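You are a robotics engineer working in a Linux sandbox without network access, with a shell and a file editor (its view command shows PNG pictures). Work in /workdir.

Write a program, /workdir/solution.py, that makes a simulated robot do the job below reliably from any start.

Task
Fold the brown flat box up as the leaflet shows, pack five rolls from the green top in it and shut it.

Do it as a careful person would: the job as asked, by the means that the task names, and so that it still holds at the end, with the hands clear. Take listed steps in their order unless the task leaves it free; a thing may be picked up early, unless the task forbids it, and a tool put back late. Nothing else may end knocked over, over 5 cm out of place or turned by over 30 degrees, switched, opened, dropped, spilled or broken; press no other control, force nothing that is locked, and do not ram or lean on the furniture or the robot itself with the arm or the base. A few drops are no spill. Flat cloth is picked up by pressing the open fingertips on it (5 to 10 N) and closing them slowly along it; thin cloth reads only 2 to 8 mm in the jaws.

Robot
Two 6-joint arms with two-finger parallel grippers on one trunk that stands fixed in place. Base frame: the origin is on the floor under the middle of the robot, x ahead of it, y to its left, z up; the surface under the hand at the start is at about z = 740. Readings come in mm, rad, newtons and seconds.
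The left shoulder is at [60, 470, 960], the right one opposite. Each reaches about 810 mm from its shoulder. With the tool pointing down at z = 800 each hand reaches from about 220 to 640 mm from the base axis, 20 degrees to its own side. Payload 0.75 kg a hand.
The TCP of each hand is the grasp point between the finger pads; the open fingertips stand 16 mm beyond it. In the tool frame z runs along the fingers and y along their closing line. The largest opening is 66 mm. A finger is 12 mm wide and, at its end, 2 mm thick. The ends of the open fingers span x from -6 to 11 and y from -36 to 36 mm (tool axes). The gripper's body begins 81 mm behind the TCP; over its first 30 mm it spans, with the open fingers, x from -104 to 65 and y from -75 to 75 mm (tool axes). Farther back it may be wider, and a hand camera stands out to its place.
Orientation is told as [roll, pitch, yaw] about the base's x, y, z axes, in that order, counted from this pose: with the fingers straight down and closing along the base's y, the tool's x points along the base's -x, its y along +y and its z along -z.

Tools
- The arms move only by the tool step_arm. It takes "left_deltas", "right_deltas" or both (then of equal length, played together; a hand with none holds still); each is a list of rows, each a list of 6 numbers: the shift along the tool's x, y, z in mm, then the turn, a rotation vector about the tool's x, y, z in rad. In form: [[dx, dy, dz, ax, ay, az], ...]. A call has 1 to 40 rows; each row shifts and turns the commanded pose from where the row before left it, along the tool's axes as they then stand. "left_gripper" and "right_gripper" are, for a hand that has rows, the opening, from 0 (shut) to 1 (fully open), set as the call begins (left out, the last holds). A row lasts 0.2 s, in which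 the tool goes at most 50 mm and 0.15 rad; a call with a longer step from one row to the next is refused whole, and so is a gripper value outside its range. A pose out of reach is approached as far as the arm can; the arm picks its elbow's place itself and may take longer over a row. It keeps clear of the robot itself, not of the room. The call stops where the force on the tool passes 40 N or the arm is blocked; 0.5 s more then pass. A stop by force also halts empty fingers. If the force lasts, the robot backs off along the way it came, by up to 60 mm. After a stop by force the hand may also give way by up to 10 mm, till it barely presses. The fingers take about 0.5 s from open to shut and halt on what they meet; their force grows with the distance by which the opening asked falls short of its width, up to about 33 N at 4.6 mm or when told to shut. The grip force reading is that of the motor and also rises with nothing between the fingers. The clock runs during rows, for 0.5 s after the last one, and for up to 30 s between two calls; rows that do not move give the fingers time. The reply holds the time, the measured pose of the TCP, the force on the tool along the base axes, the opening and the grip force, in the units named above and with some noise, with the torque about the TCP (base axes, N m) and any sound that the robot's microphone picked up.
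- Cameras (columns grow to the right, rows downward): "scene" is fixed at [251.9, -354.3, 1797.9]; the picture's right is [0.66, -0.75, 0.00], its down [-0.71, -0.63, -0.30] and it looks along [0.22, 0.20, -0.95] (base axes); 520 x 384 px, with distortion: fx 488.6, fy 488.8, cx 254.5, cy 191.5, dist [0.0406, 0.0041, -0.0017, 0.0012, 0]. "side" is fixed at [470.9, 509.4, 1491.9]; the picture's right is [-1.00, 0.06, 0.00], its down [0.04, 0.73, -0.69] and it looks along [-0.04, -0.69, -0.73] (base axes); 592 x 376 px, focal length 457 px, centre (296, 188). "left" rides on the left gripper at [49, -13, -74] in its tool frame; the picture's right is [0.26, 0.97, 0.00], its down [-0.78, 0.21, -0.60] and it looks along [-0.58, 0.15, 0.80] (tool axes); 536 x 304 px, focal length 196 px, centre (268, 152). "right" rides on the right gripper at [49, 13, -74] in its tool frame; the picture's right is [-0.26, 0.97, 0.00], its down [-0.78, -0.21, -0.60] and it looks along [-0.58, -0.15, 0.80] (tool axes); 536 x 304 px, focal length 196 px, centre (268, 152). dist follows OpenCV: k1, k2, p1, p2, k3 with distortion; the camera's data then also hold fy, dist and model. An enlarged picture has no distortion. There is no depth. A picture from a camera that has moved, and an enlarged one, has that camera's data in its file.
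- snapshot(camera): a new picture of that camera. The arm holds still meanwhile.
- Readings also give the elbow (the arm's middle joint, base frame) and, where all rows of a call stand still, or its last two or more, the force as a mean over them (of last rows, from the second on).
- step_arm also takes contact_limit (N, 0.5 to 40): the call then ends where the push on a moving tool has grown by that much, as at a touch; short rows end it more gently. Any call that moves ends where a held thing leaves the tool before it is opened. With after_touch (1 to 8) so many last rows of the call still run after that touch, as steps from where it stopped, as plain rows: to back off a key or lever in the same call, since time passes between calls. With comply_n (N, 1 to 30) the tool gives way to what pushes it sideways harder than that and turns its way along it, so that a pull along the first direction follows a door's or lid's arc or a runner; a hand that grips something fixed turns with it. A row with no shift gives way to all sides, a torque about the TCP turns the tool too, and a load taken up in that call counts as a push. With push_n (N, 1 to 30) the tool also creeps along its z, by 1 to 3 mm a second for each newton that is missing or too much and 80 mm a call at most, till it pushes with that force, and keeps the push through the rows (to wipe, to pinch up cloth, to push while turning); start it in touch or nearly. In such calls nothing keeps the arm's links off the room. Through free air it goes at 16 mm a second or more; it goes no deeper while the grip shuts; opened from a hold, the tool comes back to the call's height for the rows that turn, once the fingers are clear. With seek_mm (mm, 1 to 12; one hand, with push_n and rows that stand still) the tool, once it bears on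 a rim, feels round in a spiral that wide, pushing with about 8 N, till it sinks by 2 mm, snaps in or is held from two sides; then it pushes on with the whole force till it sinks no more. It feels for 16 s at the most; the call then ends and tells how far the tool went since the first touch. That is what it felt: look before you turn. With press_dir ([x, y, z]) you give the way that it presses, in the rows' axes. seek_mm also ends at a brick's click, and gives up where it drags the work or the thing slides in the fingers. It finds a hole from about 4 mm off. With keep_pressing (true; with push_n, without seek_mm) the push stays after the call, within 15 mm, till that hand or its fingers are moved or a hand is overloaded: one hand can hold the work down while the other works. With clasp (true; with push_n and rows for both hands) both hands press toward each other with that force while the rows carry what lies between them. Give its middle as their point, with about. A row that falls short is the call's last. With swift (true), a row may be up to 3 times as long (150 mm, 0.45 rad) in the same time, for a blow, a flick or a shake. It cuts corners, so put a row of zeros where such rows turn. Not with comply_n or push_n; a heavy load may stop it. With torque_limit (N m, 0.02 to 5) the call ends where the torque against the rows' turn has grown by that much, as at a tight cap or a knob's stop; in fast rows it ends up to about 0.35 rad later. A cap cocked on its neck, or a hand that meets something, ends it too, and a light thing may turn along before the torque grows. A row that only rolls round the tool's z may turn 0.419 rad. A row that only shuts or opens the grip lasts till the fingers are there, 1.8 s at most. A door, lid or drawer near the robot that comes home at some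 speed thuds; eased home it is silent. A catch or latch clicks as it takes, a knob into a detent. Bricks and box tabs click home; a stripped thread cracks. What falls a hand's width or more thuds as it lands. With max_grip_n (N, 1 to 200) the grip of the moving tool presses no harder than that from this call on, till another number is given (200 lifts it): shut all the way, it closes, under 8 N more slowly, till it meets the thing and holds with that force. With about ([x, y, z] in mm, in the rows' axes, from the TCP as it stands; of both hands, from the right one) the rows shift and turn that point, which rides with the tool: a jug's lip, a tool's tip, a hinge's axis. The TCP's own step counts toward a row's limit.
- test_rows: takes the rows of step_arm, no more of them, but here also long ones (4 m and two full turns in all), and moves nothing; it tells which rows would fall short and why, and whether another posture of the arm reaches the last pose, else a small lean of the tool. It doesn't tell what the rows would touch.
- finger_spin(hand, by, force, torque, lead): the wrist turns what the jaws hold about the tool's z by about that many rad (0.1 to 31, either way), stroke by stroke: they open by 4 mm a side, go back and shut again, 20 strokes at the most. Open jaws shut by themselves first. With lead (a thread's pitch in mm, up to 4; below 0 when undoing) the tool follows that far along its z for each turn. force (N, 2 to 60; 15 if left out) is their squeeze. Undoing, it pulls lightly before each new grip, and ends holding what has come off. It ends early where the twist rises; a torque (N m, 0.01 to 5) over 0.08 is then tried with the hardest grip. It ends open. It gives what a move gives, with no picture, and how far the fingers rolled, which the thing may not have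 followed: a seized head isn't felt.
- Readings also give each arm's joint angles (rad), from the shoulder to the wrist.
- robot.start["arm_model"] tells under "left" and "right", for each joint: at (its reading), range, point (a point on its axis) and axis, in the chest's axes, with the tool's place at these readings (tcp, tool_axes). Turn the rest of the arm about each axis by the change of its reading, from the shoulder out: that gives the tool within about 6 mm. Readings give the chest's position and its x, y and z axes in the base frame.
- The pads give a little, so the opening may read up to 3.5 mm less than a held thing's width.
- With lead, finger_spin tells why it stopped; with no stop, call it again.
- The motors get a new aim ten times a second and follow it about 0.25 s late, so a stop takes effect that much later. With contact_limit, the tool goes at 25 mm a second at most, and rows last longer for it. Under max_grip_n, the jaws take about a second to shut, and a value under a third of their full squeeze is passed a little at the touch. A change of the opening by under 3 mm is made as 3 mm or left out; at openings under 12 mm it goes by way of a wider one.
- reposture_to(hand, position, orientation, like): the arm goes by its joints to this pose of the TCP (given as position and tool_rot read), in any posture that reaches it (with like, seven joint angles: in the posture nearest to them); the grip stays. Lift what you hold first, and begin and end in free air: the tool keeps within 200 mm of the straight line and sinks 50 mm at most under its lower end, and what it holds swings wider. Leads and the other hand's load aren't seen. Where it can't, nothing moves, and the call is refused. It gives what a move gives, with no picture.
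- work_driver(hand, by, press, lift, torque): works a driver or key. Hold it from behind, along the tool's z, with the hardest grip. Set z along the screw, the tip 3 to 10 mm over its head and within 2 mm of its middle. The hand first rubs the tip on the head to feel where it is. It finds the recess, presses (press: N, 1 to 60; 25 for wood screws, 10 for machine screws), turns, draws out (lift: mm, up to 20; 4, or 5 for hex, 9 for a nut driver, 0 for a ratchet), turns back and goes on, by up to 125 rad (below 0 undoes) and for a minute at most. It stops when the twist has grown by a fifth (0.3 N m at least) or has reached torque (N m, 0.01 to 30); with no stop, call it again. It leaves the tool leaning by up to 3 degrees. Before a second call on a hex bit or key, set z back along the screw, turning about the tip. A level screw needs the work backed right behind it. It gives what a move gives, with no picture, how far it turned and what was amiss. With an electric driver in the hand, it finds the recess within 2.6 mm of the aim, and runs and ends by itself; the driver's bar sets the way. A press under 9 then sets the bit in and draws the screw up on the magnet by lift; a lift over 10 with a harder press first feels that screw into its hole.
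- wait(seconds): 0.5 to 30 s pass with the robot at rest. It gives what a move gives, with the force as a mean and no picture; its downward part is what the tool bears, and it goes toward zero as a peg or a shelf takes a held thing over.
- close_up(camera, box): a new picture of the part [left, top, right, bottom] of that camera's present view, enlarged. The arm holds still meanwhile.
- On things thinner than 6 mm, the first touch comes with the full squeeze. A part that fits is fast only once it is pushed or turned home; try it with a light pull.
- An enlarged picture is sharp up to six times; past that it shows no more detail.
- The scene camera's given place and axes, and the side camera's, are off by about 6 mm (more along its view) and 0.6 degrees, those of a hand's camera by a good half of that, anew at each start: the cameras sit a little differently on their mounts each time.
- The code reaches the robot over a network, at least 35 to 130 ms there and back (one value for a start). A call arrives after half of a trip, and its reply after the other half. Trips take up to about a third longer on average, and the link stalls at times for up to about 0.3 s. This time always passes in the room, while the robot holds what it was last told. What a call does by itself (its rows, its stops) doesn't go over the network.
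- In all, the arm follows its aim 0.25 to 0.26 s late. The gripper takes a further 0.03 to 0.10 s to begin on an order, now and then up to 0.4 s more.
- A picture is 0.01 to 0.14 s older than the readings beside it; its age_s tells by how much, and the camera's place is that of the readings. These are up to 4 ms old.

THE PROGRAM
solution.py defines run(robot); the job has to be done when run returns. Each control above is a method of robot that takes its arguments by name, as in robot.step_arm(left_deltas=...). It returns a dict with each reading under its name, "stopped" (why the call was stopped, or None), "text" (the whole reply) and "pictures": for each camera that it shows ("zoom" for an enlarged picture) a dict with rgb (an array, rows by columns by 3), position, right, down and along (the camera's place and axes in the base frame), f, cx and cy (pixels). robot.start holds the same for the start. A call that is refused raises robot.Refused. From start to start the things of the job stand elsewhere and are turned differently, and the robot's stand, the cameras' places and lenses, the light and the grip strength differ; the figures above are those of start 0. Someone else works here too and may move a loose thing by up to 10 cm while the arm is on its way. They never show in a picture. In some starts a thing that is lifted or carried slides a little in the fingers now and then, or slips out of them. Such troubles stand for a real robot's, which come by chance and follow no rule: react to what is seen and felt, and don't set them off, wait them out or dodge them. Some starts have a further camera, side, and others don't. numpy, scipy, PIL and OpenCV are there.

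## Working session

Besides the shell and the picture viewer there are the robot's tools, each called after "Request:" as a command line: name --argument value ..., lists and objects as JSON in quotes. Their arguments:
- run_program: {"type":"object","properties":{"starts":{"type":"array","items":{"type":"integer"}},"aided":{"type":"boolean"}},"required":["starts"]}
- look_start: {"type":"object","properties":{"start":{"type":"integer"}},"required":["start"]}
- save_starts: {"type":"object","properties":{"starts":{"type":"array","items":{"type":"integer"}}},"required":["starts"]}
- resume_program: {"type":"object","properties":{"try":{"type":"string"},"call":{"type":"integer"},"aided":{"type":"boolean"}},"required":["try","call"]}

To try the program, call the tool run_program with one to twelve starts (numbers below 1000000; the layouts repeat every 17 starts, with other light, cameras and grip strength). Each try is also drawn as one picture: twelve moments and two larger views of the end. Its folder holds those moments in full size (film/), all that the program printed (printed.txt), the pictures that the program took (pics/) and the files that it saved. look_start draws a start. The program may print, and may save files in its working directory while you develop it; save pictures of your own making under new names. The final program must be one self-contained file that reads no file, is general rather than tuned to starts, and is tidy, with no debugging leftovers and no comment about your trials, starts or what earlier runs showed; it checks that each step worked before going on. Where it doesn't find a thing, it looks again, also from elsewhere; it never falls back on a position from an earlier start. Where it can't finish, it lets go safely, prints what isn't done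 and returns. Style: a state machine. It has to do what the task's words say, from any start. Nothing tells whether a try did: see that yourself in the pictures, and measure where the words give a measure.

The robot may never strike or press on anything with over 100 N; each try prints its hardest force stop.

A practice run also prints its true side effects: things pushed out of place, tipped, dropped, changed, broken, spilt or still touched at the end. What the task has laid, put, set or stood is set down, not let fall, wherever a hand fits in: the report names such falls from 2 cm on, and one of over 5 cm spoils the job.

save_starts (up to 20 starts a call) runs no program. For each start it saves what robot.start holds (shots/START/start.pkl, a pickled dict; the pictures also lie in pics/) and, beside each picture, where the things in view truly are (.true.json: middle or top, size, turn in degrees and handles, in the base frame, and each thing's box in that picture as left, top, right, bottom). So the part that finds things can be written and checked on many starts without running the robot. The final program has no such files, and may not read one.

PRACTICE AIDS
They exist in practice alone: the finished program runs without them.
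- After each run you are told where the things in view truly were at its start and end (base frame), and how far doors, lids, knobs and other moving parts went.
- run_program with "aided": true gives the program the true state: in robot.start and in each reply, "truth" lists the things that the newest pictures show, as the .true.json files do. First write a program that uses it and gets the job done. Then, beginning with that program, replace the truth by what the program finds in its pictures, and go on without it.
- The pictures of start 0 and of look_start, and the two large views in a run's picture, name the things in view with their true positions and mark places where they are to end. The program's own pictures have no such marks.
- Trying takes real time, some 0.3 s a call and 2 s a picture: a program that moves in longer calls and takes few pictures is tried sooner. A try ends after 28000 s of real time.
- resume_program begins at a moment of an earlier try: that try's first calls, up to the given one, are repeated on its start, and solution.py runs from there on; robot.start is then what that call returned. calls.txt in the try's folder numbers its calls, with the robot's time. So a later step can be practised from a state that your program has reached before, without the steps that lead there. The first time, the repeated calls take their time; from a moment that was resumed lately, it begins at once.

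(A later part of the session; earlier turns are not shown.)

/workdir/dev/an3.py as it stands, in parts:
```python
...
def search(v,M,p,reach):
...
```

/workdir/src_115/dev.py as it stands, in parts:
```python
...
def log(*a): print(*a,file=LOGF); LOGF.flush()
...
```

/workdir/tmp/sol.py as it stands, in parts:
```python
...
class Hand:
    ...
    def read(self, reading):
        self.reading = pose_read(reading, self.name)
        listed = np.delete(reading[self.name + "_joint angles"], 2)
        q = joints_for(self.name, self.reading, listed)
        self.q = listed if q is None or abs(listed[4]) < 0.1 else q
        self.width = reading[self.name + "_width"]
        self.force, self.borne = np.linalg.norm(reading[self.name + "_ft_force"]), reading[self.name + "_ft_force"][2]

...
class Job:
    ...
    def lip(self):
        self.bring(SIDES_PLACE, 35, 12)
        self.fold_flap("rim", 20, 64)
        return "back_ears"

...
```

```bash
cd /workdir && cat src/4_rig.py; cat lip.sh; cat sum.sh; cat lock.sh
```

```text
# ------------------------------------------------------------------------------------------------------------ arms

LEVER = vec(450, 450, 350, 200, 200, 40)
STIFFNESS = vec(43, 265, 227, 10.4, 37, 10.4) * 1e3
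FULL_GRIP = 200


def pose_read(reading, hand):
    rot = Rotation.from_euler("xyz", reading[hand + "_tool_rot"]).as_matrix() @ DOWN
    return frame(rot, reading[hand + "_position"])


def row_of(a, b):
    d = inverse(a) @ b
    return [float(x) for x in (*d[:3, 3], *rotvec_of(d[:3, :3]))]


class Hand:
    """One arm with its gripper and camera. It is led by its joints, ahead of them by what their friction takes."""

    def __init__(self, name, robot, world):
        self.name, self.robot, self.world = name, robot, world
        self.read(robot.start)
        self.learned = {1: np.zeros(6), -1: np.zeros(6)}
        self.taken_at, self.clicks, self.other = None, 0, None
        self.start_here()
        picture = robot.start["pictures"][name]
        self.given_mount, self.fitted_mount = inverse(self.reading) @ View(name, picture).given, None
        self.view(picture)

    def read(self, reading):
        self.reading = pose_read(reading, self.name)
        listed = np.delete(reading[self.name + "_joint angles"], 2)
        q = joints_for(self.name, self.reading, listed)
        self.q = listed if q is None or abs(listed[4]) < 0.1 else q
        self.width = reading[self.name + "_width"]
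        self.force, self.borne = np.linalg.norm(reading[self.name + "_ft_force"]), reading[self.name + "_ft_force"][2]

    def start_here(self):
        self.sent, self.aim = self.reading, self.q.copy()
        self.way, self.lag, self.run_up, self.press = np.zeros(6), np.zeros(6), np.zeros(6), 0.0

    def drop_plans(self):
        """Forgets what was planned and not played."""
        commanded = joints_for(self.name, self.sent, self.q)
        self.aim, self.press = self.q.copy(), 0.0
        self.lag = np.zeros(6) if commanded is None else np.clip(self.q - commanded, -0.03, 0.03)

    @property
    def pose(self):
        return self.world.tool(self.name, self.q)

    @property
    def goal(self):
        return self.world.tool(self.name, self.aim)

    def joints(self, pose):
        offset = self.world.x[JOINT_OFFSET[self.name]]
        q = joints_for(self.name, pose, self.aim + offset)
        if q is None:
            raise Setback(f"a pose is out of the {self.name} hand's reach")
        return q - offset

    def wrist_turn(self, pose):
        """How far the last joint is turned at a pose; large where it is out of reach."""
        q = joints_for(self.name, pose)
        return 9.0 if q is None else abs(q[5])

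    def friction_lag(self, q, way):
        behind = apply(arm_frames(self.name, q)[-1], vec(0, 0, -90))
        reach = np.linalg.norm((behind - SHOULDER[self.name])[:2])
        forward = vec(-4, -17, -6, -3, -7, -4) * 1e-3 + self.learned[1]
        backward = vec(3, max(12 + 0.1 * (reach - 280), 12), 10, 4, 3, 3) * 1e-3 + self.learned[-1]
        return np.where(way > 0, forward, backward)

    def plan(self, poses, step=30.0, twist=0.11, press=0.0, at=0.0):
        """Commands that carry the tool through true poses, at last pressing down with a point of its closing line."""
        commands, self.run_up = [], np.zeros(6)
        poses = spaced([self.goal] + list(poses), step, twist)
        for pose, push in zip(poses, np.linspace(self.press, press, len(poses) + 1)[1:]):
            q = self.joints(pose)
            dq = q - self.aim
            way = np.where(np.abs(dq) < 1e-6, self.way, np.sign(dq))
            self.run_up = np.where(way == self.way, self.run_up, 0) + np.abs(dq)
            self.lag += np.clip(self.friction_lag(q, way) - self.lag, -8 * np.abs(dq), 8 * np.abs(dq))
            self.aim, self.way = q, way
            wrench = np.concatenate([-push * EZ, np.cross(pose[:3, :3] @ (TIP + at * EY), -push * EZ)])
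            lead = jacobian(self.name, q).T @ wrench / STIFFNESS
            lead[1] *= np.interp(self.lag[1], (-0.01, 0.02), (1.0, 1.35))
            commands.append(arm_frames(self.name, q - self.lag + lead)[-1])
        self.press = press
        return commands

    def correction(self):
        """The next command that takes up what is left of the joints' misses."""
        miss = self.aim - self.q
        for j in np.flatnonzero(np.abs(miss) * LEVER > 0.5):
            way = np.sign(miss[j])
            ahead = self.q[j] - (self.aim[j] - self.lag[j])
            usual = self.friction_lag(self.aim, np.full(6, way))[j]
            if way != self.way[j] or way * (ahead - usual) > 0.004:
                self.lag[j] = usual + way * 0.002
            else:
                self.lag[j] -= 0.8 * miss[j]
            self.way[j] = way
        return arm_frames(self.name, self.aim - self.lag)[-1]

    def send(self, commands, width=None, grip=None):
        """Plays commands, with an opening in mm and a limit on the grip in N."""
        orders = {} if grip is None else {"max_grip_n": grip}
        if width is not None:
            orders[self.name + "_gripper"] = float(np.clip(width / OPEN, 0, 1))
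        while commands:
            commands = spaced([self.sent] + commands, 48, 0.14)
            part, commands = commands[:40], commands[40:]
            orders[self.name + "_deltas"] = [row_of(a, b) for a, b in zip([self.sent] + part, part)]
            reply = self.robot.step_arm(**orders)
            self.read(reply)
            self.other.read(reply)
            self.sent = part[-1]
            self.listen(reply)
            beyond = next((key for key in reply if "out of reach" in key), None)
            if reply["stopped"]:
                row, kept = re.search(r"row (\d+)", reply["stopped"]), self.other.sent
                self.other.sent = self.other.reading
                self.reset_commands(reply)
                if not ("left the tool" in reply["stopped"] and row) or self.taken_at is not None:
                    self.other.start_here()
                    self.start_here()
                    raise Setback(reply["stopped"])
                commands = part[int(row.group(1)) - 1:] + commands
                if self.other.press or self.other.width < 20:
                    self.other.send([kept])
            elif beyond:
                self.reset_commands(reply)
                self.start_here()
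                raise Setback(beyond)

    def reset_commands(self, reply):
        """After a stop the commanded pose is not known; this makes it that of the readings."""
        position, angles, joints = (list(reply[f"{self.name}_{key}"]) for key in ("position", "tool_rot", "joint angles"))
        self.sent = self.reading
        with contextlib.suppress(self.robot.Refused):
            self.listen(self.robot.reposture_to(hand=self.name, position=position, orientation=angles, like=joints))

    def listen(self, reply):
        self.clicks += str(reply.get("heard", "")).count("click")

    def push(self, poses, width=None, grip=None, settle=0, tolerance=1.0, **way):
        """Goes through poses, in touch with something or not, and corrects the last up to `settle` times."""
        self.send(self.plan(poses, **way), width, grip)
        self.settle(settle, tolerance)

    def move(self, poses, width=None, grip=None, settle=0, tolerance=1.0, **way):
        """Goes through poses in free air, and learns from the miss how the joints lag."""
        self.send(self.plan(poses, **way), width, grip)
        for j in np.flatnonzero(self.run_up > 0.02):
            self.learned[int(self.way[j])][j] += 0.4 * np.clip(self.q[j] - self.aim[j], -0.015, 0.015)
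        self.settle(settle, tolerance)

    def settle(self, times, tolerance):
        for _ in range(times):
            mm, degrees = apart(self.goal @ shift(*TIP), self.pose @ shift(*TIP))
            if mm < tolerance and degrees < tolerance / 2:
                return
            self.send([self.correction()])

    def set_width(self, width, rows=2, grip=None):
        self.send([self.sent] * rows, width, grip)

    def travel(self, goal, width=None, above=110.0, then=(), **way):
        """Goes up, across and down to a pose, turning the wrist the way that keeps it off its stops."""
        a, b = self.pose, goal.copy()
        a[2, 3], b[2, 3] = max(a[2, 3], TABLE_Z + above), max(b[2, 3], TABLE_Z + above)
        a, b = (pose if (near := within_reach(self.name, pose, 6)) is None else near for pose in (a, b))
        qa = self.joints(a) + self.world.x[JOINT_OFFSET[self.name]]
        qb = joints_for(self.name, b)
        if qb is None:
            raise Setback(f"a pose is out of the {self.name} hand's reach")
        if abs(qb[3]) > 2:
            qb = joints_for(self.name, b, np.zeros(6))
        path = [frame(arm_frames(self.name, qa + k * (qb - qa))[-1][:3, :3], a[:3, 3] + k * (b - a)[:3, 3])
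                for k in np.linspace(0, 1, 7)]
        path = [pose if (near := within_reach(self.name, pose, 5)) is None else near for pose in path]
        grip = FULL_GRIP if self.taken_at is None else None
        self.move(path + [goal, *then], width, grip, step=45, twist=0.13, **way)

    def view(self, picture):
        view = View(self.name, picture)
        if self.fitted_mount is None and self.width > OPEN - 4:
            self.fitted_mount = fit_mount(view, self.given_mount, self.width)
        q = joints_for(self.name, view.given @ inverse(self.given_mount), self.q)
        view.joints = self.q.copy() if q is None or abs(self.q[4]) < 0.1 else q
        view.mount = self.given_mount if self.fitted_mount is None else self.fitted_mount
        view.pose = self.world.camera(view)
        return view

    def look(self):
        view = self.view(self.robot.snapshot(camera=self.name)["pictures"][self.name])
        view.hide(view.pose @ inverse(view.mount), self.width)
        view.hide(self.other.pose, self.other.width)
        return view


def jaws(base, side, point, roll, width, lean=0.0):
    """Jaws that close along a frame's x, with the inner fingertip at a point and the outer one rolled up."""
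    rot = turn_deg(-EY, roll) @ turn_deg(EX, lean) @ np.column_stack([side * EY, side * EX, -EZ])
    return base @ frame(rot, point - rot @ (TIP - side * width / 2 * EY))


class Across:
    """Poses of a hand whose jaws close across one of the box's creases, in that crease's frame."""

    def __init__(self, hand, name, along=0.0, lean=0.0):
        self.hand, self.local, self.lean = hand, crease_frame(name, along), lean
        turns = {}
        for self.side in (1, -1):
            upright = within_reach(hand.name, self.inner(vec(0, 0, 20), 0, OPEN, 0))
            turns[self.side] = 9.0 if upright is None else hand.wrist_turn(upright)
        self.side = min(turns, key=turns.get)

    @property
    def frame(self):
        return self.hand.world.box() @ self.local

    def inner(self, point, roll, width, lean=None):
        return jaws(self.frame, self.side, point, roll, width, self.lean if lean is None else lean)

    def middle(self, point, roll, width, lean=None):
        return self.inner(point - width / 2 * xz(roll), roll, width, lean)

    def outer(self, point, roll, width=OPEN, lean=None):
        return self.inner(point - width * xz(roll), roll, width, lean)

    def inner_tip(self):
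        return apply(inverse(self.frame) @ self.hand.pose, TIP - self.side * self.hand.width / 2 * EY)
#!/bin/bash
for d in "$@"; do echo "== $d"; awk '/MARK lip\./{f=1} /MARK back_ears/{f=0} f' runs/$d*/log.txt | grep -E "${G:-draw_in|fold:}" | grep -vE "fold:[0-9]+ R[0-9]+ .* g0 .*NOPE" | awk '/draw_in/{k=0} {k++} k<=5' | sed -E 's/(FBE|NBE|NFE|FFE|FS|NS)=[-0-9]+ //g; s/^[0-9]+ [0-9]+s //; s/ box.*//' | cut -c1-120 | head -${N:-20}; done
#!/bin/bash
# sum.sh : setbacks and end of the newest batch
./v.sh "SETBACK|SHOT|Error|Trace" "FBE|NBE|NFE|FFE" 400 | sed -E 's/stopped in row ([0-9]+) \((left|right) hand\): the force[^;]*; the commanded pose is now the measured one/FORCE \2/; s/!!! SETBACK/!/; s/\[\[.*//' | cut -c1-170
#!/bin/bash
# lock.sh dirs... : the lock state's log
for d in "$@"; do echo "## $d"; awk '/MARK lock/{f=1} f{print} /MARK lid_flaps/{if(f)exit}' $d/log.txt | grep -E "${G:-press_tabs|work_walls|SETBACK|stop;}" | sed -E 's/ (FBE|NBE|NFE|FFE|NS|FS)=[-0-9/]+//g; s/^([0-9]+) [0-9]+s /\1 /; s/:[0-9]{4}//; s/press_tabs_home/P/; s/work_walls/W/; s/stop; stopped in row.*forces before/STOP/; s/\[stopped.*//; s/ clash [0-9.]+ [0-9.]+s//; s/front=9[01] //' | cut -c1-125 | tail -n ${N:-14}; done
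```

```bash
cd /workdir && G="draw_in|fold:|land" N=60 ./lip.sh 115_start183 115_start182 2>&1 | head -70; awk '/MARK lip\./{f=1} /MARK back_ears/{f=0} f' runs/115_start183/log.txt | sed -E 's/(FBE|NBE|NFE|FFE|FS|NS)=[-0-9]+ //g' | cut -c1-200 | head -70
```

```text
== 115_start183
land:1072 R1 tip -0,163,27 miss -0,-1,-2 w66 g0 F-5,-5,3 |
land:1072 R1 tip 1,165,32 miss 1,1,2 w66 g0 F13,13,-5 |
land:1073 R2 tip -1,163,3 miss -1,-0,-2 w66 g0 F1,1,4 |
land:1073 R1 tip 0,164,7 miss 0,-0,2 w66 g0 F2,2,-7 |
land:1073 R1 tip -1,164,4 miss -1,0,-1 w66 g0 F-13,-13,3 |
draw_in:1067 R9 tip -0,157,5 miss -0,2,2 w66 g0 F11,16,-2 |
land:1078 R3 tip -0,157,2 miss -0,2,3 w66 g0 F8,10,11 |
land:1081 R1 tip -1,157,2 miss -1,2,3 w66 g0 F3,4,17 |
fold:1091 R1 tip -2,159,2 miss -2,4,3 w53 g5 F-4,-1,12 |
fold:1119 R15 tip -4,150,13 miss -4,-2,2 w52 g5 F6,12,13 | inner=15 rim=10
draw_in:1067 R9 tip -1,156,4 miss -1,3,2 w66 g0 F12,15,-0 | inner=12
land:1078 R3 tip -1,155,2 miss -1,2,2 w66 g0 F11,8,12 | inner=13
land:1081 R1 tip -1,155,3 miss -1,2,2 w66 g0 F11,7,19 | inner=14 rim=1
fold:1091 R1 tip -1,155,3 miss -1,2,3 w66 g8 F4,2,17 | inner=14 rim=1
fold:1119 R11 tip -3,150,10 miss -3,1,1 w64 g7 F10,11,12 | inner=28 rim=5
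== 115_start182
land:1072 R1 tip -3,161,26 miss -3,-3,-4 w66 g0 F-7,-7,4 |
land:1072 R1 tip -1,163,27 miss -1,-1,-3 w66 g0 F-12,-13,2 |
land:1073 R2 tip -0,164,3 miss -0,0,-2 w66 g0 F-4,-6,4 |
land:1073 R1 tip -0,165,4 miss -0,1,-1 w66 g0 F6,6,-6 |
land:1073 R1 tip 0,165,5 miss 0,1,0 w66 g0 F5,5,-7 |
draw_in:1067 R9 tip -1,158,3 miss -1,3,0 w66 g0 F12,16,-2 |
land:1078 R3 tip -0,157,1 miss -0,3,2 w66 g0 F9,11,11 |
land:1081 R1 tip -0,157,1 miss -0,2,2 w66 g0 F2,4,18 |
fold:1091 R1 tip -0,157,1 miss -0,2,2 w65 g7 F-1,1,16 |
fold:1119 R12 tip -1,153,11 miss -1,2,1 w64 g8 F9,13,12 | inner=10 rim=11
draw_in:1067 R9 tip -0,155,3 miss -0,2,0 w65 g1 F13,15,-2 | inner=-1 rim=14
land:1078 R3 tip 1,153,2 miss 1,1,2 w65 g2 F5,2,13 | rim=14
land:1081 R1 tip 2,153,3 miss 2,1,2 w66 g2 F8,3,25 | rim=14
fold:1091 R1 tip 2,153,3 miss 2,1,2 w65 g6 F3,-3,24 | rim=14
fold:1119 R11 tip 0,149,10 miss 0,2,1 w63 g6 F10,12,13 | inner=5 rim=24
=== MARK lip.274 real 207
275 412s bring:1405 R8 tip -110,-0,82 miss -0,-0,1 w40 g0 F2,1,7 | box 392 -242 -2 
276 SEE right bring:1406 ok clash 0.02 0.1s box 383 -245 -1.7 err [-9.3 -3.   0.3] 
277 414s bring:1407 R4 tip -110,-0,36 miss 0,-0,0 w40 g0 F1,2,5 | box 392 -242 -2 
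278 414s bring:1407 R1 tip -110,-0,36 miss 1,-0,-0 w40 g0 F1,1,6 | box 392 -242 -2 
279 416s bring:1408 R1 tip -108,-1,36 miss 2,-1,-0 w3 g34 F2,-0,10 | box 397 -242 -2 
280 418s bring:1411 R7 tip -69,-10,37 miss 3,2,1 w2 g33 F-4,-5,4 | box 431 -250 0 
281 418s bring:1413 R1 tip -106,3,37 miss 5,3,1 w40 g0 F-1,-3,5 | box 432 -250 0 
282 420s bring:1414 R3 tip -106,2,109 miss 4,2,3 w40 g0 F0,2,-8 | box 432 -250 0 
283 SEE right bring:1415 ok clash 0.03 0.1s box 424 -253 -0.4 err [-8.2 -2.6 -0.4] 
284 424s measure_flap:1440 R18 tip -50,184,189 miss -0,-1,-2 w66 g0 F-11,-15,-4 | box 432 -250 0 
285 SEE right measure_flap:1440 ok clash 0.01 0.5s box 425 -252 -0.2 err [-7.1 -1.9 -0.2] rim=1/-0
286 427s measure_flap:1440 R8 tip -58,79,112 miss 2,-1,1 w66 g0 F10,11,-2 | box 432 -250 0 
287 SEE right measure_flap:1440 ok clash 0.02 0.6s box 425 -252 -0.1 err [-7.5 -2.3 -0.1] rim=2/-0
288 429s fold_flap:1451 R6 tip -2,159,25 miss -2,-4,-5 w66 g0 F-4,-5,4 | box 432 -250 0 
289 SEE right fold_flap:1452 ok clash 0.05 0.1s box 425 -251 -0.1 err [-7.1 -1.3 -0.1] 
290 430s land:1072 R1 tip -0,163,27 miss -0,-1,-2 w66 g0 F-5,-5,3 | box 432 -250 0 
291 431s land:1072 R1 tip 1,165,32 miss 1,1,2 w66 g0 F13,13,-5 | box 432 -250 0 
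292 432s land:1073 R2 tip -1,163,3 miss -1,-0,-2 w66 g0 F1,1,4 | box 432 -250 0 
293 433s land:1073 R1 tip 0,164,7 miss 0,-0,2 w66 g0 F2,2,-7 | box 432 -250 0 
294 434s land:1073 R1 tip -1,164,4 miss -1,0,-1 w66 g0 F-13,-13,3 | box 432 -250 0 
295 436s draw_in:1067 R9 tip -0,157,5 miss -0,2,2 w66 g0 F11,16,-2 | box 432 -252 0 
296 437s land:1078 R3 tip -0,157,2 miss -0,2,3 w66 g0 F8,10,11 | box 432 -252 0 
297 438s land:1081 R1 tip -1,157,2 miss -1,2,3 w66 g0 F3,4,17 | box 432 -252 0 
298 440s fold:1091 R1 tip -2,159,2 miss -2,4,3 w53 g5 F-4,-1,12 | box 432 -256 0 
299 444s fold:1119 R15 tip -4,150,13 miss -4,-2,2 w52 g5 F6,12,13 | inner=15 rim=10 box 439 -262 3 
300 447s fold:1119 R12 tip -4,142,21 miss -4,-3,0 w50 g7 F0,8,31 | inner=40 rim=7 box 441 -264 4 
301 448s fold:1125 R1 tip -1,140,21 miss -1,-3,0 w46 g0 F0,1,8 | inner=15 box 442 -264 4 
302 450s fold:1129 R4 tip 2,147,19 miss 2,-0,5 w54 g0 F-10,-7,3 | inner=15 box 442 -265 4 
303 451s fold:1129 R4 tip 3,149,8 miss 3,-1,2 w54 g0 F-8,-9,10 | inner=12 box 442 -265 4 
304 453s fold:1130 R5 tip 1,150,82 miss 1,-1,5 w54 g0 F-0,-0,-7 | inner=12 box 442 -265 4 
305 455s measure_flap:1440 R8 tip -49,183,191 miss 1,-2,-0 w66 g0 F-11,-14,-4 | inner=12 box 442 -265 4 
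306 SEE right measure_flap:1440 ok clash 0.01 0.4s box 434 -267 4.0 err [-8.3 -2.   0. ] rim=9/-0 inner=1/12
307 458s measure_flap:1440 R8 tip -59,81,114 miss 1,1,3 w66 g0 F11,9,-2 | inner=12 box 442 -265 4 
308 SEE right measure_flap:1440 ok clash 0.02 0.5s box 434 -267 4.2 err [-8.3 -2.2  0.2] rim=13/-0 inner=0/12
309 460s fold_flap:1451 R6 tip -1,160,28 miss -1,-1,-2 w66 g0 F-1,-2,4 | inner=12 box 442 -265 4 
310 SEE right fold_flap:1452 ok clash 0.04 0.1s box 434 -266 4.2 err [-8.1 -1.2  0.2] rim=11/-0 inner=0/12
311 461s land:1072 R1 tip 1,161,31 miss 1,-1,0 w66 g0 F-12,-11,3 | inner=12 box 442 -265 4 
312 462s land:1072 R1 tip -0,163,32 miss -0,1,2 w66 g0 F15,11,-5 | inner=12 box 442 -265 4 
313 463s land:1073 R2 tip -2,162,4 miss -2,0,-2 w66 g0 F1,0,3 | inner=12 box 442 -265 4 
314 464s land:1073 R1 tip -1,162,5 miss -1,0,-1 w66 g0 F-9,-7,3 | inner=12 box 442 -265 4 
315 465s land:1073 R1 tip 1,163,7 miss 1,1,2 w66 g0 F3,3,-6 | inner=12 box 442 -265 4 
316 467s draw_in:1067 R9 tip -1,156,4 miss -1,3,2 w66 g0 F12,15,-0 | inner=12 box 442 -265 4 
317 468s land:1078 R3 tip -1,155,2 miss -1,2,2 w66 g0 F11,8,12 | inner=13 box 442 -267 4 
318 469s land:1081 R1 tip -1,155,3 miss -1,2,2 w66 g0 F11,7,19 | inner=14 rim=1 box 442 -267 4 
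319 475s fold:1091 R1 tip -1,155,3 miss -1,2,3 w66 g8 F4,2,17 | inner=14 rim=1 box 442 -267 4 
320 478s fold:1119 R11 tip -3,150,10 miss -3,1,1 w64 g7 F10,11,12 | inner=28 rim=5 box 444 -269 5 
321 480s fold:1119 R6 tip -3,141,17 miss -3,-3,0 w59 g7 F9,12,14 | inner=40 rim=10 box 448 -274 7 
322 481s fold:1119 R6 tip -4,133,22 miss -4,-5,-1 w55 g2 F4,11,27 | inner=58 rim=11 box 450 -277 8 
323 482s fold:1125 R1 tip -2,132,25 miss -2,-2,2 w55 g0 F2,2,4 | front=2 inner=58 rim=11 box 450 -278 8 
324 484s fold:1129 R4 tip 2,141,20 miss 2,1,5 w64 g0 F-5,-3,0 | inner=26 box 452 -279 7 
325 485s fold:1129 R4 tip 3,143,9 miss 3,-1,2 w65 g0 F-10,-9,9 | inner=26 box 452 -279 7 
326 487s fold:1130 R5 tip 0,146,81 miss 0,2,3 w64 g0 F1,-0,-6 | inner=26 box 452 -278 7 
327 489s measure_flap:1440 R8 tip -50,185,198 miss 0,1,6 w64 g0 F1,-0,-6 | inner=26 box 452 -278 7 
328 SEE right measure_flap:1440 ok clash 0.01 0.4s box 444 -282 7.5 err [-7.9 -3.6  0.5] rim=22/0 inner=1/26
329 492s measure_flap:1440 R8 tip -59,80,110 miss 1,0,-1 w64 g0 F12,7,-4 | inner=26 box 452 -278 7 
330 SEE right measure_flap:1440 ok clash 0.02 0.5s box 444 -281 7.6 err [-8.  -3.3  0.6] rim=22/0 inner=1/26
```

```bash
cd /workdir && cat src/dev.py; cat build.py
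```

```text
# ================= DEV HOOKS =================
import sys,pickle,base64,zlib,time,traceback,copy
np.set_printoptions(linewidth=200,suppress=True,precision=1)
SHORT={'right side':'near side','left side':'far side','right front ear':'near front ear','left front ear':'far front ear','right back ear':'near back ear','left back ear':'far back ear','front wall':'front','wall top':'rim','inner wall':'inner','back wall':'back','lid':'lid','lid flap':'tuck','right lid wing':'near wing','left lid wing':'far wing'}
def truth(reply):
    out={}
    for t in reply.get('truth',None) or []:
        n=t['name']
        if n=='brown flat box': out['box']=(*t['centre'],(t['yaw']+360)%360-180,t['tilt'])
        elif 'now' in t and n.startswith('brown'): out[SHORT.get(n[15:],n[15:])]=t['now']
        elif n=='roll': out.setdefault('rolls',[]).append((*t['centre'],t.get('tilt',0)))
    return out
def brief(n): return ''.join(w[0] for w in n.split()).upper() if ' ' in n else n
LOGF=open('log.txt','w'); LOOKF=open('looks.pkl','wb'); MARKS={}; G={}
def log(*a): print(*a,file=LOGF); LOGF.flush()
def where():
    f=sys._getframe(2); names=[]
    while f and len(names)<2:
        n=f.f_code.co_name
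        if n not in ('send','push','move','settle','set_width','travel','g','dev_send','look','observe','look_from','dev_see','wrapped','<lambda>','scene_view'): names.append(f'{n}:{f.f_lineno}')
        f=f.f_back
    return names[0]
def tline(tr):
    b=tr.get('box')
    return ' '.join(f'{brief(k)}={v:.0f}' for k,v in sorted(tr.items()) if k not in('box','rolls') and abs(v)>0.6)+(f' box {b[0]:.0f} {b[1]:.0f} {b[3]:.0f}'+(f' UP {b[2]:.0f} {b[4]}' if b[2]>742 or b[4]>1 else '') if b else '')
class Counted:
    def __init__(self,robot,n=0): self._r=robot; self.n=n; self.start=robot.start; self.Refused=robot.Refused; self.last=robot.start; self.picture=None
    def __getattr__(self,k):
        f=getattr(self._r,k)
        def g(**kw):
            self.n+=1
            r=self.last=f(**kw)
            if 'left_ft_force' in r:
                if r['stopped']: log('   stop;',r['stopped'],'forces before',G.get('F'),'after',r['left_ft_force'],r['right_ft_force'])
                G['F']=r['left_ft_force'],r['right_ft_force']
            if k in('snapshot','close_up'): self.picture=list(r['pictures'].values())[0]
            if k=='step_arm':
                name='left' if 'left_deltas' in kw else 'right'; job=G['job']; hand=getattr(job,name)
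                q=joints_for(name,pose_read(r,name),hand.aim); q=hand.q if q is None else q
                B=inverse(job.world.box()); T=B@job.world.tool(name,q); w=r[name+'_width']
                tip=apply(T,TIP); miss=tip-apply(B@hand.goal,TIP); F=B[:3,:3]@np.array(r[name+'_ft_force'])
                f0=lambda v:','.join(f'{x:.0f}' for x in v)
                extra=' '.join(f'[{kk[:60]}: {str(v)[:75]}]' for kk,v in r.items() if (kk not in self.start and kk!='truth' and 'joints allow' not in kk and 'mean force' not in kk and 'stops so far' not in kk and 'stopped in' not in kk) or (kk=='stopped' and v))
                log(f"{self.n} {r['t']:.0f}s {where()} {name[0].upper()}{len(kw[name+'_deltas'])} tip {f0(tip)} miss {f0(miss)} w{w:.0f} g{r[name+'_grasp_force']:.0f} F{f0(F)} |",tline(truth(r)),extra)
            return r
        return g
_see=World.see
def dev_see(self,view,options=(),reach=12,earlier=()):
    R=G['robot']; tr=truth(R.last); before=dict(x=self.x.copy(),cov=self.cov.copy()); t0=time.time()
    ok=_see(self,view,options,reach,earlier); f=self.folds(); b=tr.get('box')
    p={k:(cv2.imencode('.png',np.ascontiguousarray(v[:,:,::-1]))[1] if k=='rgb' else v) for k,v in R.picture.items()}
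    pickle.dump(dict(n=R.n,where=where(),name=view.name,picture=p,hidden=np.packbits(view.hidden),joints=view.joints,mount=getattr(view,'mount',None),options=list(options),reach=reach,earlier=len(earlier),truth=tr,ok=ok,after=self.x.copy(),**before),LOOKF); LOOKF.flush()
    errs=' '.join(f'{brief(k)}={f[k]:.0f}/{tr[k]:.0f}' for k in HINGES if k in tr and (abs(f[k]-tr[k])>3 or (options and k in options[0]))) if tr else ' '.join(f'{brief(k)}={v:.0f}' for k,v in f.items() if abs(v)>0.6)
    log(f"{R.n} SEE {view.name} {where()} {'ok' if ok else 'FAIL'} clash {outline_clash(view,self.box_in(view),panel_frames(f)):.2f} {time.time()-t0:.1f}s box",
        f'{self.x[0]:.0f} {self.x[1]:.0f} {math.degrees(self.x[2]):.1f}', 'err',vec(self.x[0]-b[0],self.x[1]-b[1],math.degrees(self.x[2])-b[3]) if b else '',errs)
    if OPTS.get('truth')=='1' and tr:
        bad={k:tr[k] for k in HINGES if k in tr and abs(f[k]-tr[k])>5}
        if bad or not ok:
            self.x,self.cov=before['x'],before['cov']
            self.expect({k:tr[k] for k in HINGES if k in tr and (abs(tr[k]-self.fold(k))>2 or k in bad)},1.0)
            if b and not ok and view.name!='scene':
                for i,(v,s) in enumerate(((b[0],3),(b[1],3),(math.radians(b[3]),0.02))): self.reset(i,v,s)
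            ok2=_see(self,view,(),reach); log('    truth used',list(bad),ok2); ok=ok2 or bool(b)
    return ok
World.see=dev_see
def snapshot_job(job):
    d={k:v for k,v in job.__dict__.items() if k not in('robot','world','left','right','scene','pinning')}
    hands={h.name:{k:v for k,v in h.__dict__.items() if k not in('robot','world','other')} for h in (job.left,job.right)}
    scene={k:v for k,v in job.scene.__dict__.items() if not(isinstance(v,np.ndarray) and v.size>100)}
    return copy.deepcopy(dict(job=d,hands=hands,world=job.world.__dict__,scene=scene,pinning=job.pinning.name if job.pinning else None))
def restore_job(m,robot):
    job=Job.__new__(Job); job.__dict__.update(m['job']); job.robot=robot; job.world=World(); job.world.__dict__.update(m['world'])
    for n,d in m['hands'].items():
        h=Hand.__new__(Hand); h.__dict__.update(d); h.robot,h.world=robot,job.world; h.__dict__.setdefault("taken_at",None); setattr(job,n,h)
    job.left.other,job.right.other=job.right,job.left
    job.scene=View.__new__(View); job.scene.__dict__.update(m['scene']); job.pinning=getattr(job,m['pinning']) if m['pinning'] else None
    return job
def fingerprint(r):
    if 'right_position' in r: return np.array([*r['left_position'],*r['right_position'],r['t']])
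    p=list(r['pictures'].values())[0]; return np.array([*p['position'],p['f'],p['cx'],p['cy'],p['rgb'].mean()])
def mismatch(m,r):
    if 'right_position' in r: return sum(np.abs(m['hands'][h]['reading'][:3,3]-r[h+'_position']).sum() for h in SHOULDER)
    return np.abs(m['print']-fingerprint(r)).sum()
def mark(label,state=None):
    key=f"{label}.{G['robot'].n}"; MARKS[key]=dict(snapshot_job(G['job']),call=G['robot'].n,state=state or label,print=fingerprint(G['robot'].last))
    pickle.dump(MARKS,open('marks.pkl','wb')); log('=== MARK',key,f"real {time.time()-G['t0']:.0f}")
class Enough(Exception): pass
def wrap_state(name):
    f=getattr(Job,name)
    def wrapped(self):
        mark(name)
        if name==OPTS.get('stop'): raise Enough()
        try: return f(self)
        except (Setback,G['robot'].Refused) as e:
            log('!!! SETBACK',name,e,' <- '.join(f'{x.name}:{x.lineno}' for x in traceback.extract_tb(e.__traceback__)[:0:-1]))
            G['setbacks']=G.get('setbacks',0)+1
            if G['setbacks']>int(OPTS.get('setbacks',99)): raise Enough()
            raise
    setattr(Job,name,wrapped)
def shot(name,centre=(0,0,30),half=190):
    job=G['job']; job.scene_view(apply(job.world.box(),[np.array(centre)+half*vec(np.cos(a),np.sin(a),0) for a in np.arange(0,6.28,0.5)]))
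    cv2.imwrite(name+'.png',G['robot'].picture['rgb'][:,:,::-1]); log('SHOT',name,tline(truth(G['robot'].last)),np.round(truth(G['robot'].last).get('rolls',[])).tolist())
real_run=run
def run(robot):
    G['t0']=time.time()
    for n in STEPS: wrap_state(n)
    if STATE and robot.start.get("t",1)>0:
        m=min(pickle.loads(zlib.decompress(base64.b64decode(STATE))),key=lambda m:mismatch(m,robot.start)); R=G['robot']=Counted(robot,m['call']); job=restore_job(m,R); state=OPTS.get('state',m['state'])
    else:
        R=G['robot']=Counted(robot); job=Job(R); state='survey'
    G['job']=job; log('start keys',list(robot.start)[:5])
    try:
        if 'experiment' in globals(): experiment(job)
        else: real_run(R,job,state)
    except Enough: pass
    except Exception: log(traceback.format_exc()[-700:]); print(traceback.format_exc()[-300:])
    shot('end'); log('END real',round(time.time()-G['t0']),'offsets',*(np.degrees(job.world.x[s]) for s in JOINT_OFFSET.values()))
    print('calls',R.n,'setbacks',G.get('setbacks',0)); print(' '*2600)
#!/usr/bin/env python3
"""build.py final | dev [RUN@label] [K=V ...]"""
import sys,glob,pickle,base64,zlib,os
args=sys.argv[1:]
parts=[open(f).read().strip('\n') for f in sorted(glob.glob('/workdir/src/[0-9]_*.py'))]
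src='\n\n\n'.join(parts)+'\n'
open('/workdir/tmp/sol.py','w').write(src)
if not args: sys.exit()
if args[0]=='dev':
    state=None; opts={}; ms=[]
    for a in args[1:]:
        if '=' in a: k,v=a.split('=',1); opts[k]=v
        elif '@' in a:
            run,label=a.split('@'); run,_,st=run.partition('/'); d=glob.glob(f'/workdir/runs/{int(run):03d}_'+(f'start{st}' if st else '*'))[0]
            marks=pickle.load(open(d+'/marks.pkl','rb'))
            key=[k for k in marks if k==label] or [k for k in marks if k.startswith(label)]
            m=marks[key[0]]; print('resume',d.split('/')[-1],key[0],m['call'])
            ms.append(m); state=base64.b64encode(zlib.compress(pickle.dumps(ms))).decode()
    src+=f'\n\nSTATE={state!r}\nOPTS={opts!r}\n'+open('/workdir/src/dev.py').read()
    if 'extra' in opts: src+='\n\n'+open('/workdir/src/'+opts['extra']+'.py').read()
open('/workdir/solution.py','w').write(src)
```

```bash
cd /workdir && ls runs | sed -E 's/_start.*//' | uniq -c | tail -30 | tr '\n' ';'; cat > lip2.py <<'E'
import sys,glob,re
for pat in sys.argv[1:]:
  for d in sorted(glob.glob('/workdir/runs/'+pat)):
    try: L=open(d+'/log.txt').read().split('\n')
    except: continue
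    on=False; out=[]; 
    for l in L:
        if 'MARK lip.' in l: on=True
        if 'MARK back_ears' in l: break
        if not on: continue
        m=re.match(r'\d+ \d+s (\w+):(\d+) R(\d+) tip (\S+) miss (\S+) w(\d+) g(\d+) F(\S+) \|(.*)',l)
        if not m: continue
        fn,ln,rows,tip,miss,w,g,F,rest=m.groups()
        get=lambda k:(re.search(r' '+k+r'=(-?\d+)',rest) or [0,'0'])[1]
        b=re.search(r'box (\S+) (\S+) (\S+)',rest)
        if fn=='draw_in': out.append('\n    D F%s |'%F.split(',')[2]); prev=fn; k=0; y0=int(b[2]) if b else 0
        elif fn=='land' and out and prev in('draw_in','land2'): out.append('L%s'%F.split(',')[2]); prev='land2'
        elif fn=='fold' and out:
            k+=1; prev='fold'
            if int(g)>0 or k<3: out.append('[w%s g%s F%s i%s r%s y%+d]'%(w,g,F.split(',')[2],get('inner'),get('rim'),int(b[2])-y0 if b else 0))
            last=(get('inner'),get('rim'),get('front'))
            if int(tip.split(',')[2])>60: out.append('-> i%s r%s f%s'%last)
        else: prev=fn
    if out: print(d.split('/')[-1],' '.join(out))
E
python3 lip2.py '115*'
```

```text
      1 085;      1 086;      1 087;      1 088;      1 089;      1 090;      1 091;      1 092;      1 093;      1 094;      1 095;      1 096;      1 097;      9 098;      1 099;      1 100;      1 101;      1 102;     10 103;      1 104;      8 105;      1 106;     10 107;      1 109;      1 110;      1 111;      1 112;      1 113;      1 114;     10 115;115_start182 
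    D F-2 | L11 L18 [w65 g7 F16 i0 r0 y+0] [w64 g8 F12 i10 r11 y-2] [w62 g7 F14 i15 r23 y-8] [w58 g7 F29 i15 r37 y-11] -> i-1 r14 f0 
    D F-2 | L13 L25 [w65 g6 F24 i0 r14 y-3] [w63 g6 F13 i5 r24 y-5] [w60 g7 F15 i10 r34 y-11] [w57 g9 F28 i14 r44 y-15] [w64 g1 F10 i-1 r18 y-24] -> i-1 r18 f0
115_start183 
    D F-2 | L11 L17 [w53 g5 F12 i0 r0 y-4] [w52 g5 F13 i15 r10 y-10] [w50 g7 F31 i40 r7 y-12] -> i12 r0 f0 
    D F-0 | L12 L19 [w66 g8 F17 i14 r1 y-2] [w64 g7 F12 i28 r5 y-4] [w59 g7 F14 i40 r10 y-9] [w55 g2 F27 i58 r11 y-12] -> i26 r0 f0
115_start186 
    D F-2 | L14 L27 [w65 g7 F25 i0 r0 y-1] [w64 g8 F13 i10 r11 y-3] [w62 g6 F16 i15 r22 y-7] [w59 g8 F30 i16 r38 y-9] [w60 g9 F6 i16 r40 y-11] -> i0 r14 f0 
    D F-1 | L16 L22 [w65 g8 F21 i2 r15 y-3] [w63 g8 F12 i7 r26 y-6] [w61 g6 F16 i12 r36 y-10] [w57 g7 F30 i16 r46 y-13] -> i2 r20 f0
115_start201 
    D F1 | L13 L17 [w61 g6 F17 i0 r0 y-1] [w60 g7 F15 i9 r10 y-4] [w58 g7 F17 i15 r20 y-8] [w56 g6 F32 i15 r34 y-9] [w57 g7 F6 i15 r36 y-11] -> i0 r12 f0 
    D F-0 | L12 L19 [w66 g9 F19 i1 r13 y+0] [w64 g8 F13 i8 r24 y-2] [w61 g7 F15 i13 r34 y-6] [w58 g7 F27 i16 r47 y-8] [w55 g1 F9 i13 r46 y-15] [w65 g1 F11 i2 r20 y-17] -> i2 r20 f0
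115_start202 
    D F-2 | L14 L20 [w63 g7 F19 i0 r0 y+0] [w62 g7 F12 i10 r10 y-3] [w59 g6 F13 i15 r20 y-9] [w55 g6 F28 i15 r34 y-11] -> i-1 r11 f0 
    D F-1 | L14 L23 [w66 g7 F24 i0 r13 y-1] [w64 g6 F14 i7 r24 y-4] [w59 g6 F14 i12 r33 y-12] [w56 g7 F27 i14 r46 y-16] [w65 g1 F10 i-1 r21 y-22] -> i-1 r21 f0
115_start205 
    D F-1 | L13 L20 [w63 g5 F17 i0 r0 y-1] [w60 g6 F16 i9 r10 y-5] [w58 g8 F16 i16 r20 y-9] [w56 g7 F28 i29 r22 y-11] -> i9 r6 f0 
    D F-2 | L11 L22 [w66 g8 F19 i10 r8 y-1] [w64 g7 F14 i21 r15 y-3] [w60 g6 F15 i31 r22 y-6] [w55 g8 F27 i53 r18 y-8] [w53 g2 F2 i52 r18 y-8] [w53 g1 F7 i50 r18 y-9] -> i25 r8 f0
115_start208 
    D F-1 | L12 L23 [w61 g6 F18 i0 r0 y-1] [w60 g8 F15 i10 r10 y-4] [w58 g6 F14 i15 r20 y-7] [w54 g7 F29 i23 r26 y-10] -> i6 r8 f0 
    D F-0 | L12 L19 [w66 g8 F17 i7 r9 y-2] [w64 g8 F12 i16 r18 y-6] [w59 g6 F13 i24 r27 y-10] [w55 g3 F27 i37 r29 y-12] [w64 g1 F9 i15 r10 y-19] -> i15 r10 f0
115_start212 
    D F-1 | L13 L21 [w64 g6 F24 i0 r1 y+0] [w63 g8 F14 i10 r11 y-1] [w61 g6 F17 i15 r23 y-5] [w58 g5 F27 i15 r38 y-7] [w59 g7 F4 i14 r40 y-9] -> i-1 r14 f0 
    D F-1 | L13 L22 [w64 g9 F22 i0 r15 y+0] [w62 g8 F13 i6 r26 y-1] [w59 g7 F16 i11 r36 y-6] [w56 g7 F27 i14 r50 y-8] [w53 g1 F2 i11 r49 y-13] [w53 g1 F4 i11 r49 y-13] -> i0 r23 f0
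115_start214 
    D F-3 | L14 L20 [w63 g6 F17 i0 r0 y+0] [w61 g9 F14 i10 r10 y-3] [w58 g7 F14 i14 r21 y-8] [w56 g7 F26 i15 r34 y-10] [w56 g10 F6 i15 r35 y-11] -> i0 r12 f0 
    D F-2 | L10 L19 [w66 g9 F17 i2 r14 y-1] [w64 g9 F11 i8 r24 y-4] [w61 g7 F12 i14 r34 y-7] [w57 g9 F26 i16 r47 y-9] -> i4 r21 f0
115_start218 
    D F-1 | L12 L14 [w58 g7 F15 i0 r0 y-2] [w57 g9 F14 i9 r10 y-6] [w56 g6 F16 i15 r20 y-8] [w55 g9 F27 i22 r27 y-9] [w55 g9 F10 i24 r27 y-8] -> i6 r8 f0 
    D F-1 | L12 L19 [w66 g8 F18 i7 r10 y-2] [w64 g7 F11 i16 r18 y-5] [w61 g7 F17 i24 r27 y-8] [w57 g7 F27 i39 r29 y-9] [w53 g1 F5 i34 r26 y-17] -> i15 r11 f0
```

```bash
cd /workdir && python3 lip2.py '103*' '104*' '105*' '106*' '107*' '108*' '109*' '11[0-4]*' | cut -c1-220
```

```text
106_start6 
    D F-0 | L13 L23 [w65 g9 F22 i0 r1 y+0] [w64 g6 F13 i10 r11 y-3] [w60 g4 F14 i14 r22 y-9] [w57 g4 F28 i15 r35 y-13] -> i-1 r11 f0 
    D F-1 | L12 L22 [w65 g9 F21 i0 r13 y-1] [w64 g9 F14 i7 r24 y-4] [w60 g6 F14 i12 r34 y-9] [w57 g6 F28 i14 r48 y-10] [w64 g1 F10 i0 r23 y-17] -> i0 r23 f0
107_start170 
    D F-2 | L11 L16 [w65 g8 F16 i0 r1 y+0] [w64 g10 F13 i10 r10 y-4] -> i-2 r3 f0 
    D F-0 | L12 L18 [w64 g9 F17 i-1 r3 y-1] [w63 g5 F12 i8 r12 y-5] [w61 g7 F16 i14 r23 y-9] [w58 g7 F29 i15 r37 y-12] -> i-1 r13 f0 
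    D F-2 | L12 L20 [w64 g10 F20 i0 r14 y-2] [w63 g6 F12 i6 r24 y-5] [w59 g7 F14 i11 r33 y-9] [w56 g8 F27 i14 r45 y-12] [w53 g1 F2 i11 r44 y-16] [w53 g2 F7 i11 r45 y-17] -> i-1 r21 f0
107_start172 
    D F1 | L12 [w65 g8 F12 i0 r1 y-1] [w64 g8 F14 i10 r11 y-4] [w62 g6 F18 i15 r23 y-7] [w60 g7 F26 i15 r38 y-9] -> i0 r14 f0 
    D F0 | L16 L21 [w64 g8 F20 i2 r16 y-1] [w63 g7 F13 i8 r26 y-2] [w60 g6 F15 i13 r36 y-6] [w57 g7 F25 i16 r48 y-8] [w53 g1 F0 i12 r43 y-14] [w53 g1 F5 i12 r43 y-14] -> i2 r20 f0
107_start173 
    D F-1 | L13 L17 [w66 g6 F16 i0 r0 y-1] [w64 g8 F14 i10 r11 y-4] -> i0 r1 f0 
    D F-1 | L12 L24 [w65 g6 F23 i0 r1 y-1] [w64 g8 F12 i10 r10 y-4] -> i0 r1 f0 
    D F-2 | L12 L19 [w63 g7 F20 i0 r1 y+0] [w62 g8 F12 i10 r10 y-3] -> i0 r1 f0 
    D F-2 | L12 L20 [w65 g6 F17 i0 r0 y-1] [w64 g9 F13 i10 r10 y-4] -> i0 r1 f0 
    D F-2 | L12 L19 [w64 g7 F21 i0 r1 y-1] [w59 g0 F10 i0 r1 y-2] -> i0 r1 f0 
    D F-2 | L13 L22 [w66 g6 F20 i0 r1 y-1] [w63 g1 F15 i5 r5 y-3] -> i0 r1 f0 
    D F-3 | L15 L20 [w64 g6 F19 i0 r1 y+0] [w58 g0 F14 i0 r0 y-3] -> i0 r1 f0 
    D F-1 | L14 L21 [w66 g7 F20 i0 r1 y-2] [w57 g0 F11 i0 r1 y-2] -> i0 r1 f0 
    D F-2 | L13 L24 [w64 g6 F26 i0 r1 y+0] [w63 g8 F13 i10 r10 y-4] -> i0 r1 f0 
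    D F-0 | L13 L23 [w66 g7 F20 i0 r1 y-1] [w57 g0 F12 i0 r1 y-1] -> i0 r1 f0 
    D F-2 | L13 L19 [w61 g7 F20 i0 r1 y-1] [w53 g0 F12 i0 r0 y+0] -> i0 r1 f0
107_start175 
    D F-1 | L12 L20 [w66 g8 F18 i0 r1 y-1] [w64 g10 F16 i10 r11 y-3] [w62 g7 F15 i15 r22 y-7] [w60 g8 F29 i15 r38 y-8] -> i-1 r14 f0 
    D F-1 | L14 L22 [w64 g9 F19 i0 r16 y-2] [w63 g8 F13 i6 r26 y-4] [w59 g7 F13 i11 r36 y-9] [w57 g7 F30 i14 r49 y-11] [w53 g1 F2 i10 r47 y-15] [w53 g1 F6 i10 r47 y-15] -> i0 r22 f0
107_start176 
    D F-1 | L12 L18 [w66 g7 F17 i0 r1 y-1] [w64 g8 F13 i10 r11 y-5] [w62 g8 F15 i15 r23 y-8] [w60 g8 F28 i15 r38 y-10] -> i0 r14 f0 
    D F-1 | L14 L21 [w65 g8 F21 i1 r14 y-2] [w64 g8 F13 i7 r25 y-5] [w61 g7 F15 i13 r36 y-9] [w57 g8 F28 i16 r48 y-11] [w64 g1 F8 i2 r20 y-22] -> i2 r20 f0
107_start178 
    D F-1 | L15 L19 [w66 g8 F20 i0 r0 y+0] [w64 g9 F12 i10 r10 y-4] -> i0 r1 f0 
    D F0 | L13 L21 [w65 g9 F21 i0 r1 y-1] [w64 g10 F15 i10 r11 y-3] -> i-2 r4 f0 
    D F-1 | L13 L22 [w64 g8 F22 i-1 r5 y-1] [w63 g5 F14 i8 r15 y-4] [w60 g6 F15 i15 r24 y-8] [w58 g8 F27 i15 r39 y-11] [w58 g9 F6 i14 r41 y-13] -> i-1 r15 f0
107_start181 
    D F-1 | L11 L23 [w65 g8 F20 i0 r1 y-1] [w64 g9 F11 i10 r11 y-5] [w62 g6 F11 i15 r23 y-9] [w59 g7 F26 i15 r38 y-10] -> i-1 r13 f0 
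    D F-3 | L12 L21 [w64 g9 F19 i0 r14 y-2] [w63 g8 F11 i6 r25 y-6] [w59 g7 F11 i12 r36 y-10] [w56 g7 F24 i14 r49 y-12] [w53 g1 F4 i10 r47 y-20] [w63 g1 F8 i0 r22 y-21] -> i0 r22 f0
107_start182 
    D F-2 | L14 L19 [w66 g8 F17 i0 r1 y-1] [w64 g9 F12 i10 r10 y-4] -> i0 r1 f0 
    D F-1 | L15 L22 [w64 g6 F22 i0 r1 y-2] [w63 g9 F12 i10 r10 y-4] -> i0 r1 f0 
    D F-1 | L14 L23 [w66 g6 F22 i0 r1 y+0] [w60 g0 F10 i0 r1 y+0] [w65 g1 F11 i0 r1 y-5] -> i0 r1 f0 
    D F-3 | L15 L21 [w64 g6 F20 i0 r1 y-1] [w59 g0 F14 i0 r1 y-1] -> i0 r1 f0 
    D F-2 | L15 L23 [w66 g6 F21 i0 r1 y-1] [w58 g0 F14 i1 r2 y-1] -> i1 r1 f0 
    D F-2 | L14 L22 [w65 g7 F24 i1 r1 y-1] [w59 g0 F11 i0 r1 y-1] -> i0 r1 f0 
    D F-3 | L14 L25 [w66 g6 F25 i0 r1 y-1] [w58 g0 F12 i1 r1 y-1] -> i1 r1 f0 
    D F-2 | L12 L23 [w64 g7 F24 i0 r1 y-1] [w57 g0 F13 i0 r1 y-1] -> i0 r1 f0 
    D F-2 | L14 L24 [w65 g6 F26 i0 r1 y-1] [w57 g0 F12 i1 r2 y-1] -> i1 r1 f0 
    D F-3 | L14 L23 [w66 g7 F20 i1 r1 y-2] [w65 g9 F12 i10 r10 y-5] -> i0 r1 f0 
    D F-1 | L13 L18 [w66 g6 F17 i0 r1 y-2] [w59 g0 F15 i0 r0 y-4] -> i0 r1 f0 
    D F-2 | L13 L20 [w60 g6 F24 i-1 r1 y-2] [w53 g0 F13 i0 r1 y-2] -> i0 r1 f0 
    D F-2 | L14 L24 [w57 g6 F26 i-1 r1 y+0] [w50 g0 F11 i-1 r1 y+0] -> i-1 r1 f0 
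    D F-1 | L13 L23 [w62 g6 F23 i-1 r1 y-2] [w54 g0 F12 i0 r1 y-2] -> i0 r1 f0 
    D F-3 | L12 L20 [w53 g3 F19 i0 r0 y+3] [w46 g0 F10 i0 r0 y+2] -> i0 r1 f0
107_start183 
    D F-2 | L12 L15 [w65 g8 F15 i0 r0 y+0] [w64 g6 F12 i10 r10 y-4] [w62 g6 F14 i14 r22 y-9] [w59 g6 F29 i15 r36 y-10] -> i-1 r13 f0 
    D F-2 | L11 L19 [w64 g9 F17 i0 r14 y-1] [w63 g9 F12 i6 r25 y-4] [w60 g7 F13 i12 r35 y-9] [w57 g9 F27 i14 r48 y-11] [w53 g1 F1 i10 r46 y-15] -> i0 r22 f0
109_start182 
    D F-1 | L11 L24 [w65 g6 F22 i0 r0 y+0] [w64 g9 F13 i11 r11 y-2] [w62 g8 F16 i15 r23 y-7] [w59 g8 F29 i15 r38 y-9] [w60 g9 F3 i14 r40 y-11] -> i-1 r15 f0 
    D F-2 | L16 L23 [w65 g7 F19 i0 r15 y-3] [w64 g7 F12 i5 r26 y-5] [w60 g7 F15 i10 r35 y-10] [w57 g7 F29 i14 r46 y-12] [w53 g1 F0 i11 r45 y-18] [w53 g1 F5 i11 r45 y-18] [w64 g1 F7 i0 r21 y-21] -> i0 r21 f0
110_start173 
    D F-0 | L12 L21 [w65 g6 F19 i0 r0 y-1] [w64 g7 F12 i10 r11 y-3] [w61 g6 F15 i15 r23 y-6] -> i-1 r5 f0 
    D F-1 | L12 L19 [w64 g7 F20 i-1 r5 y+0] [w63 g8 F14 i8 r16 y-2] [w60 g5 F15 i14 r27 y-6] [w56 g7 F26 i14 r40 y-10] [w57 g8 F6 i14 r42 y-10] -> i-1 r15 f0 
    D F-2 | L13 L22 [w66 g6 F22 i0 r17 y-2] [w63 g7 F11 i6 r28 y-4] [w60 g2 F14 i11 r38 y-7] [w56 g4 F27 i13 r50 y-11] -> i0 r22 f0
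111_start173 
    D F-2 | L12 L19 [w65 g7 F17 i0 r0 y+0] [w54 g0 F27 i-1 r2 y-4] -> i-1 r2 f0 
    D F-2 | L12 L20 [w64 g7 F21 i-1 r2 y-1] [w57 g7 F26 i15 r36 y-10] -> i0 r13 f0 
    D F-1 | L13 L21 [w64 g7 F19 i1 r14 y-2] [w55 g7 F27 i16 r47 y-11] -> i2 r21 f0
112_start173 
    D F-4 | L11 L23 [w65 g7 F19 i0 r0 y-1] [w62 g8 F13 i10 r11 y-4] [w61 g5 F16 i15 r22 y-7] -> i-1 r4 f0 
    D F-1 | L10 L22 [w64 g7 F20 i-1 r5 y+0] [w61 g7 F12 i8 r16 y-4] [w60 g4 F14 i14 r26 y-7] [w56 g6 F25 i14 r38 y-12] [w57 g6 F5 i14 r40 y-13] -> i-1 r14 f0 
    D F-3 | L14 L24 [w66 g7 F21 i0 r16 y-2] [w62 g7 F10 i6 r26 y-6] [w58 g3 F15 i10 r36 y-11] [w55 g4 F27 i13 r48 y-14] -> i0 r20 f0
```

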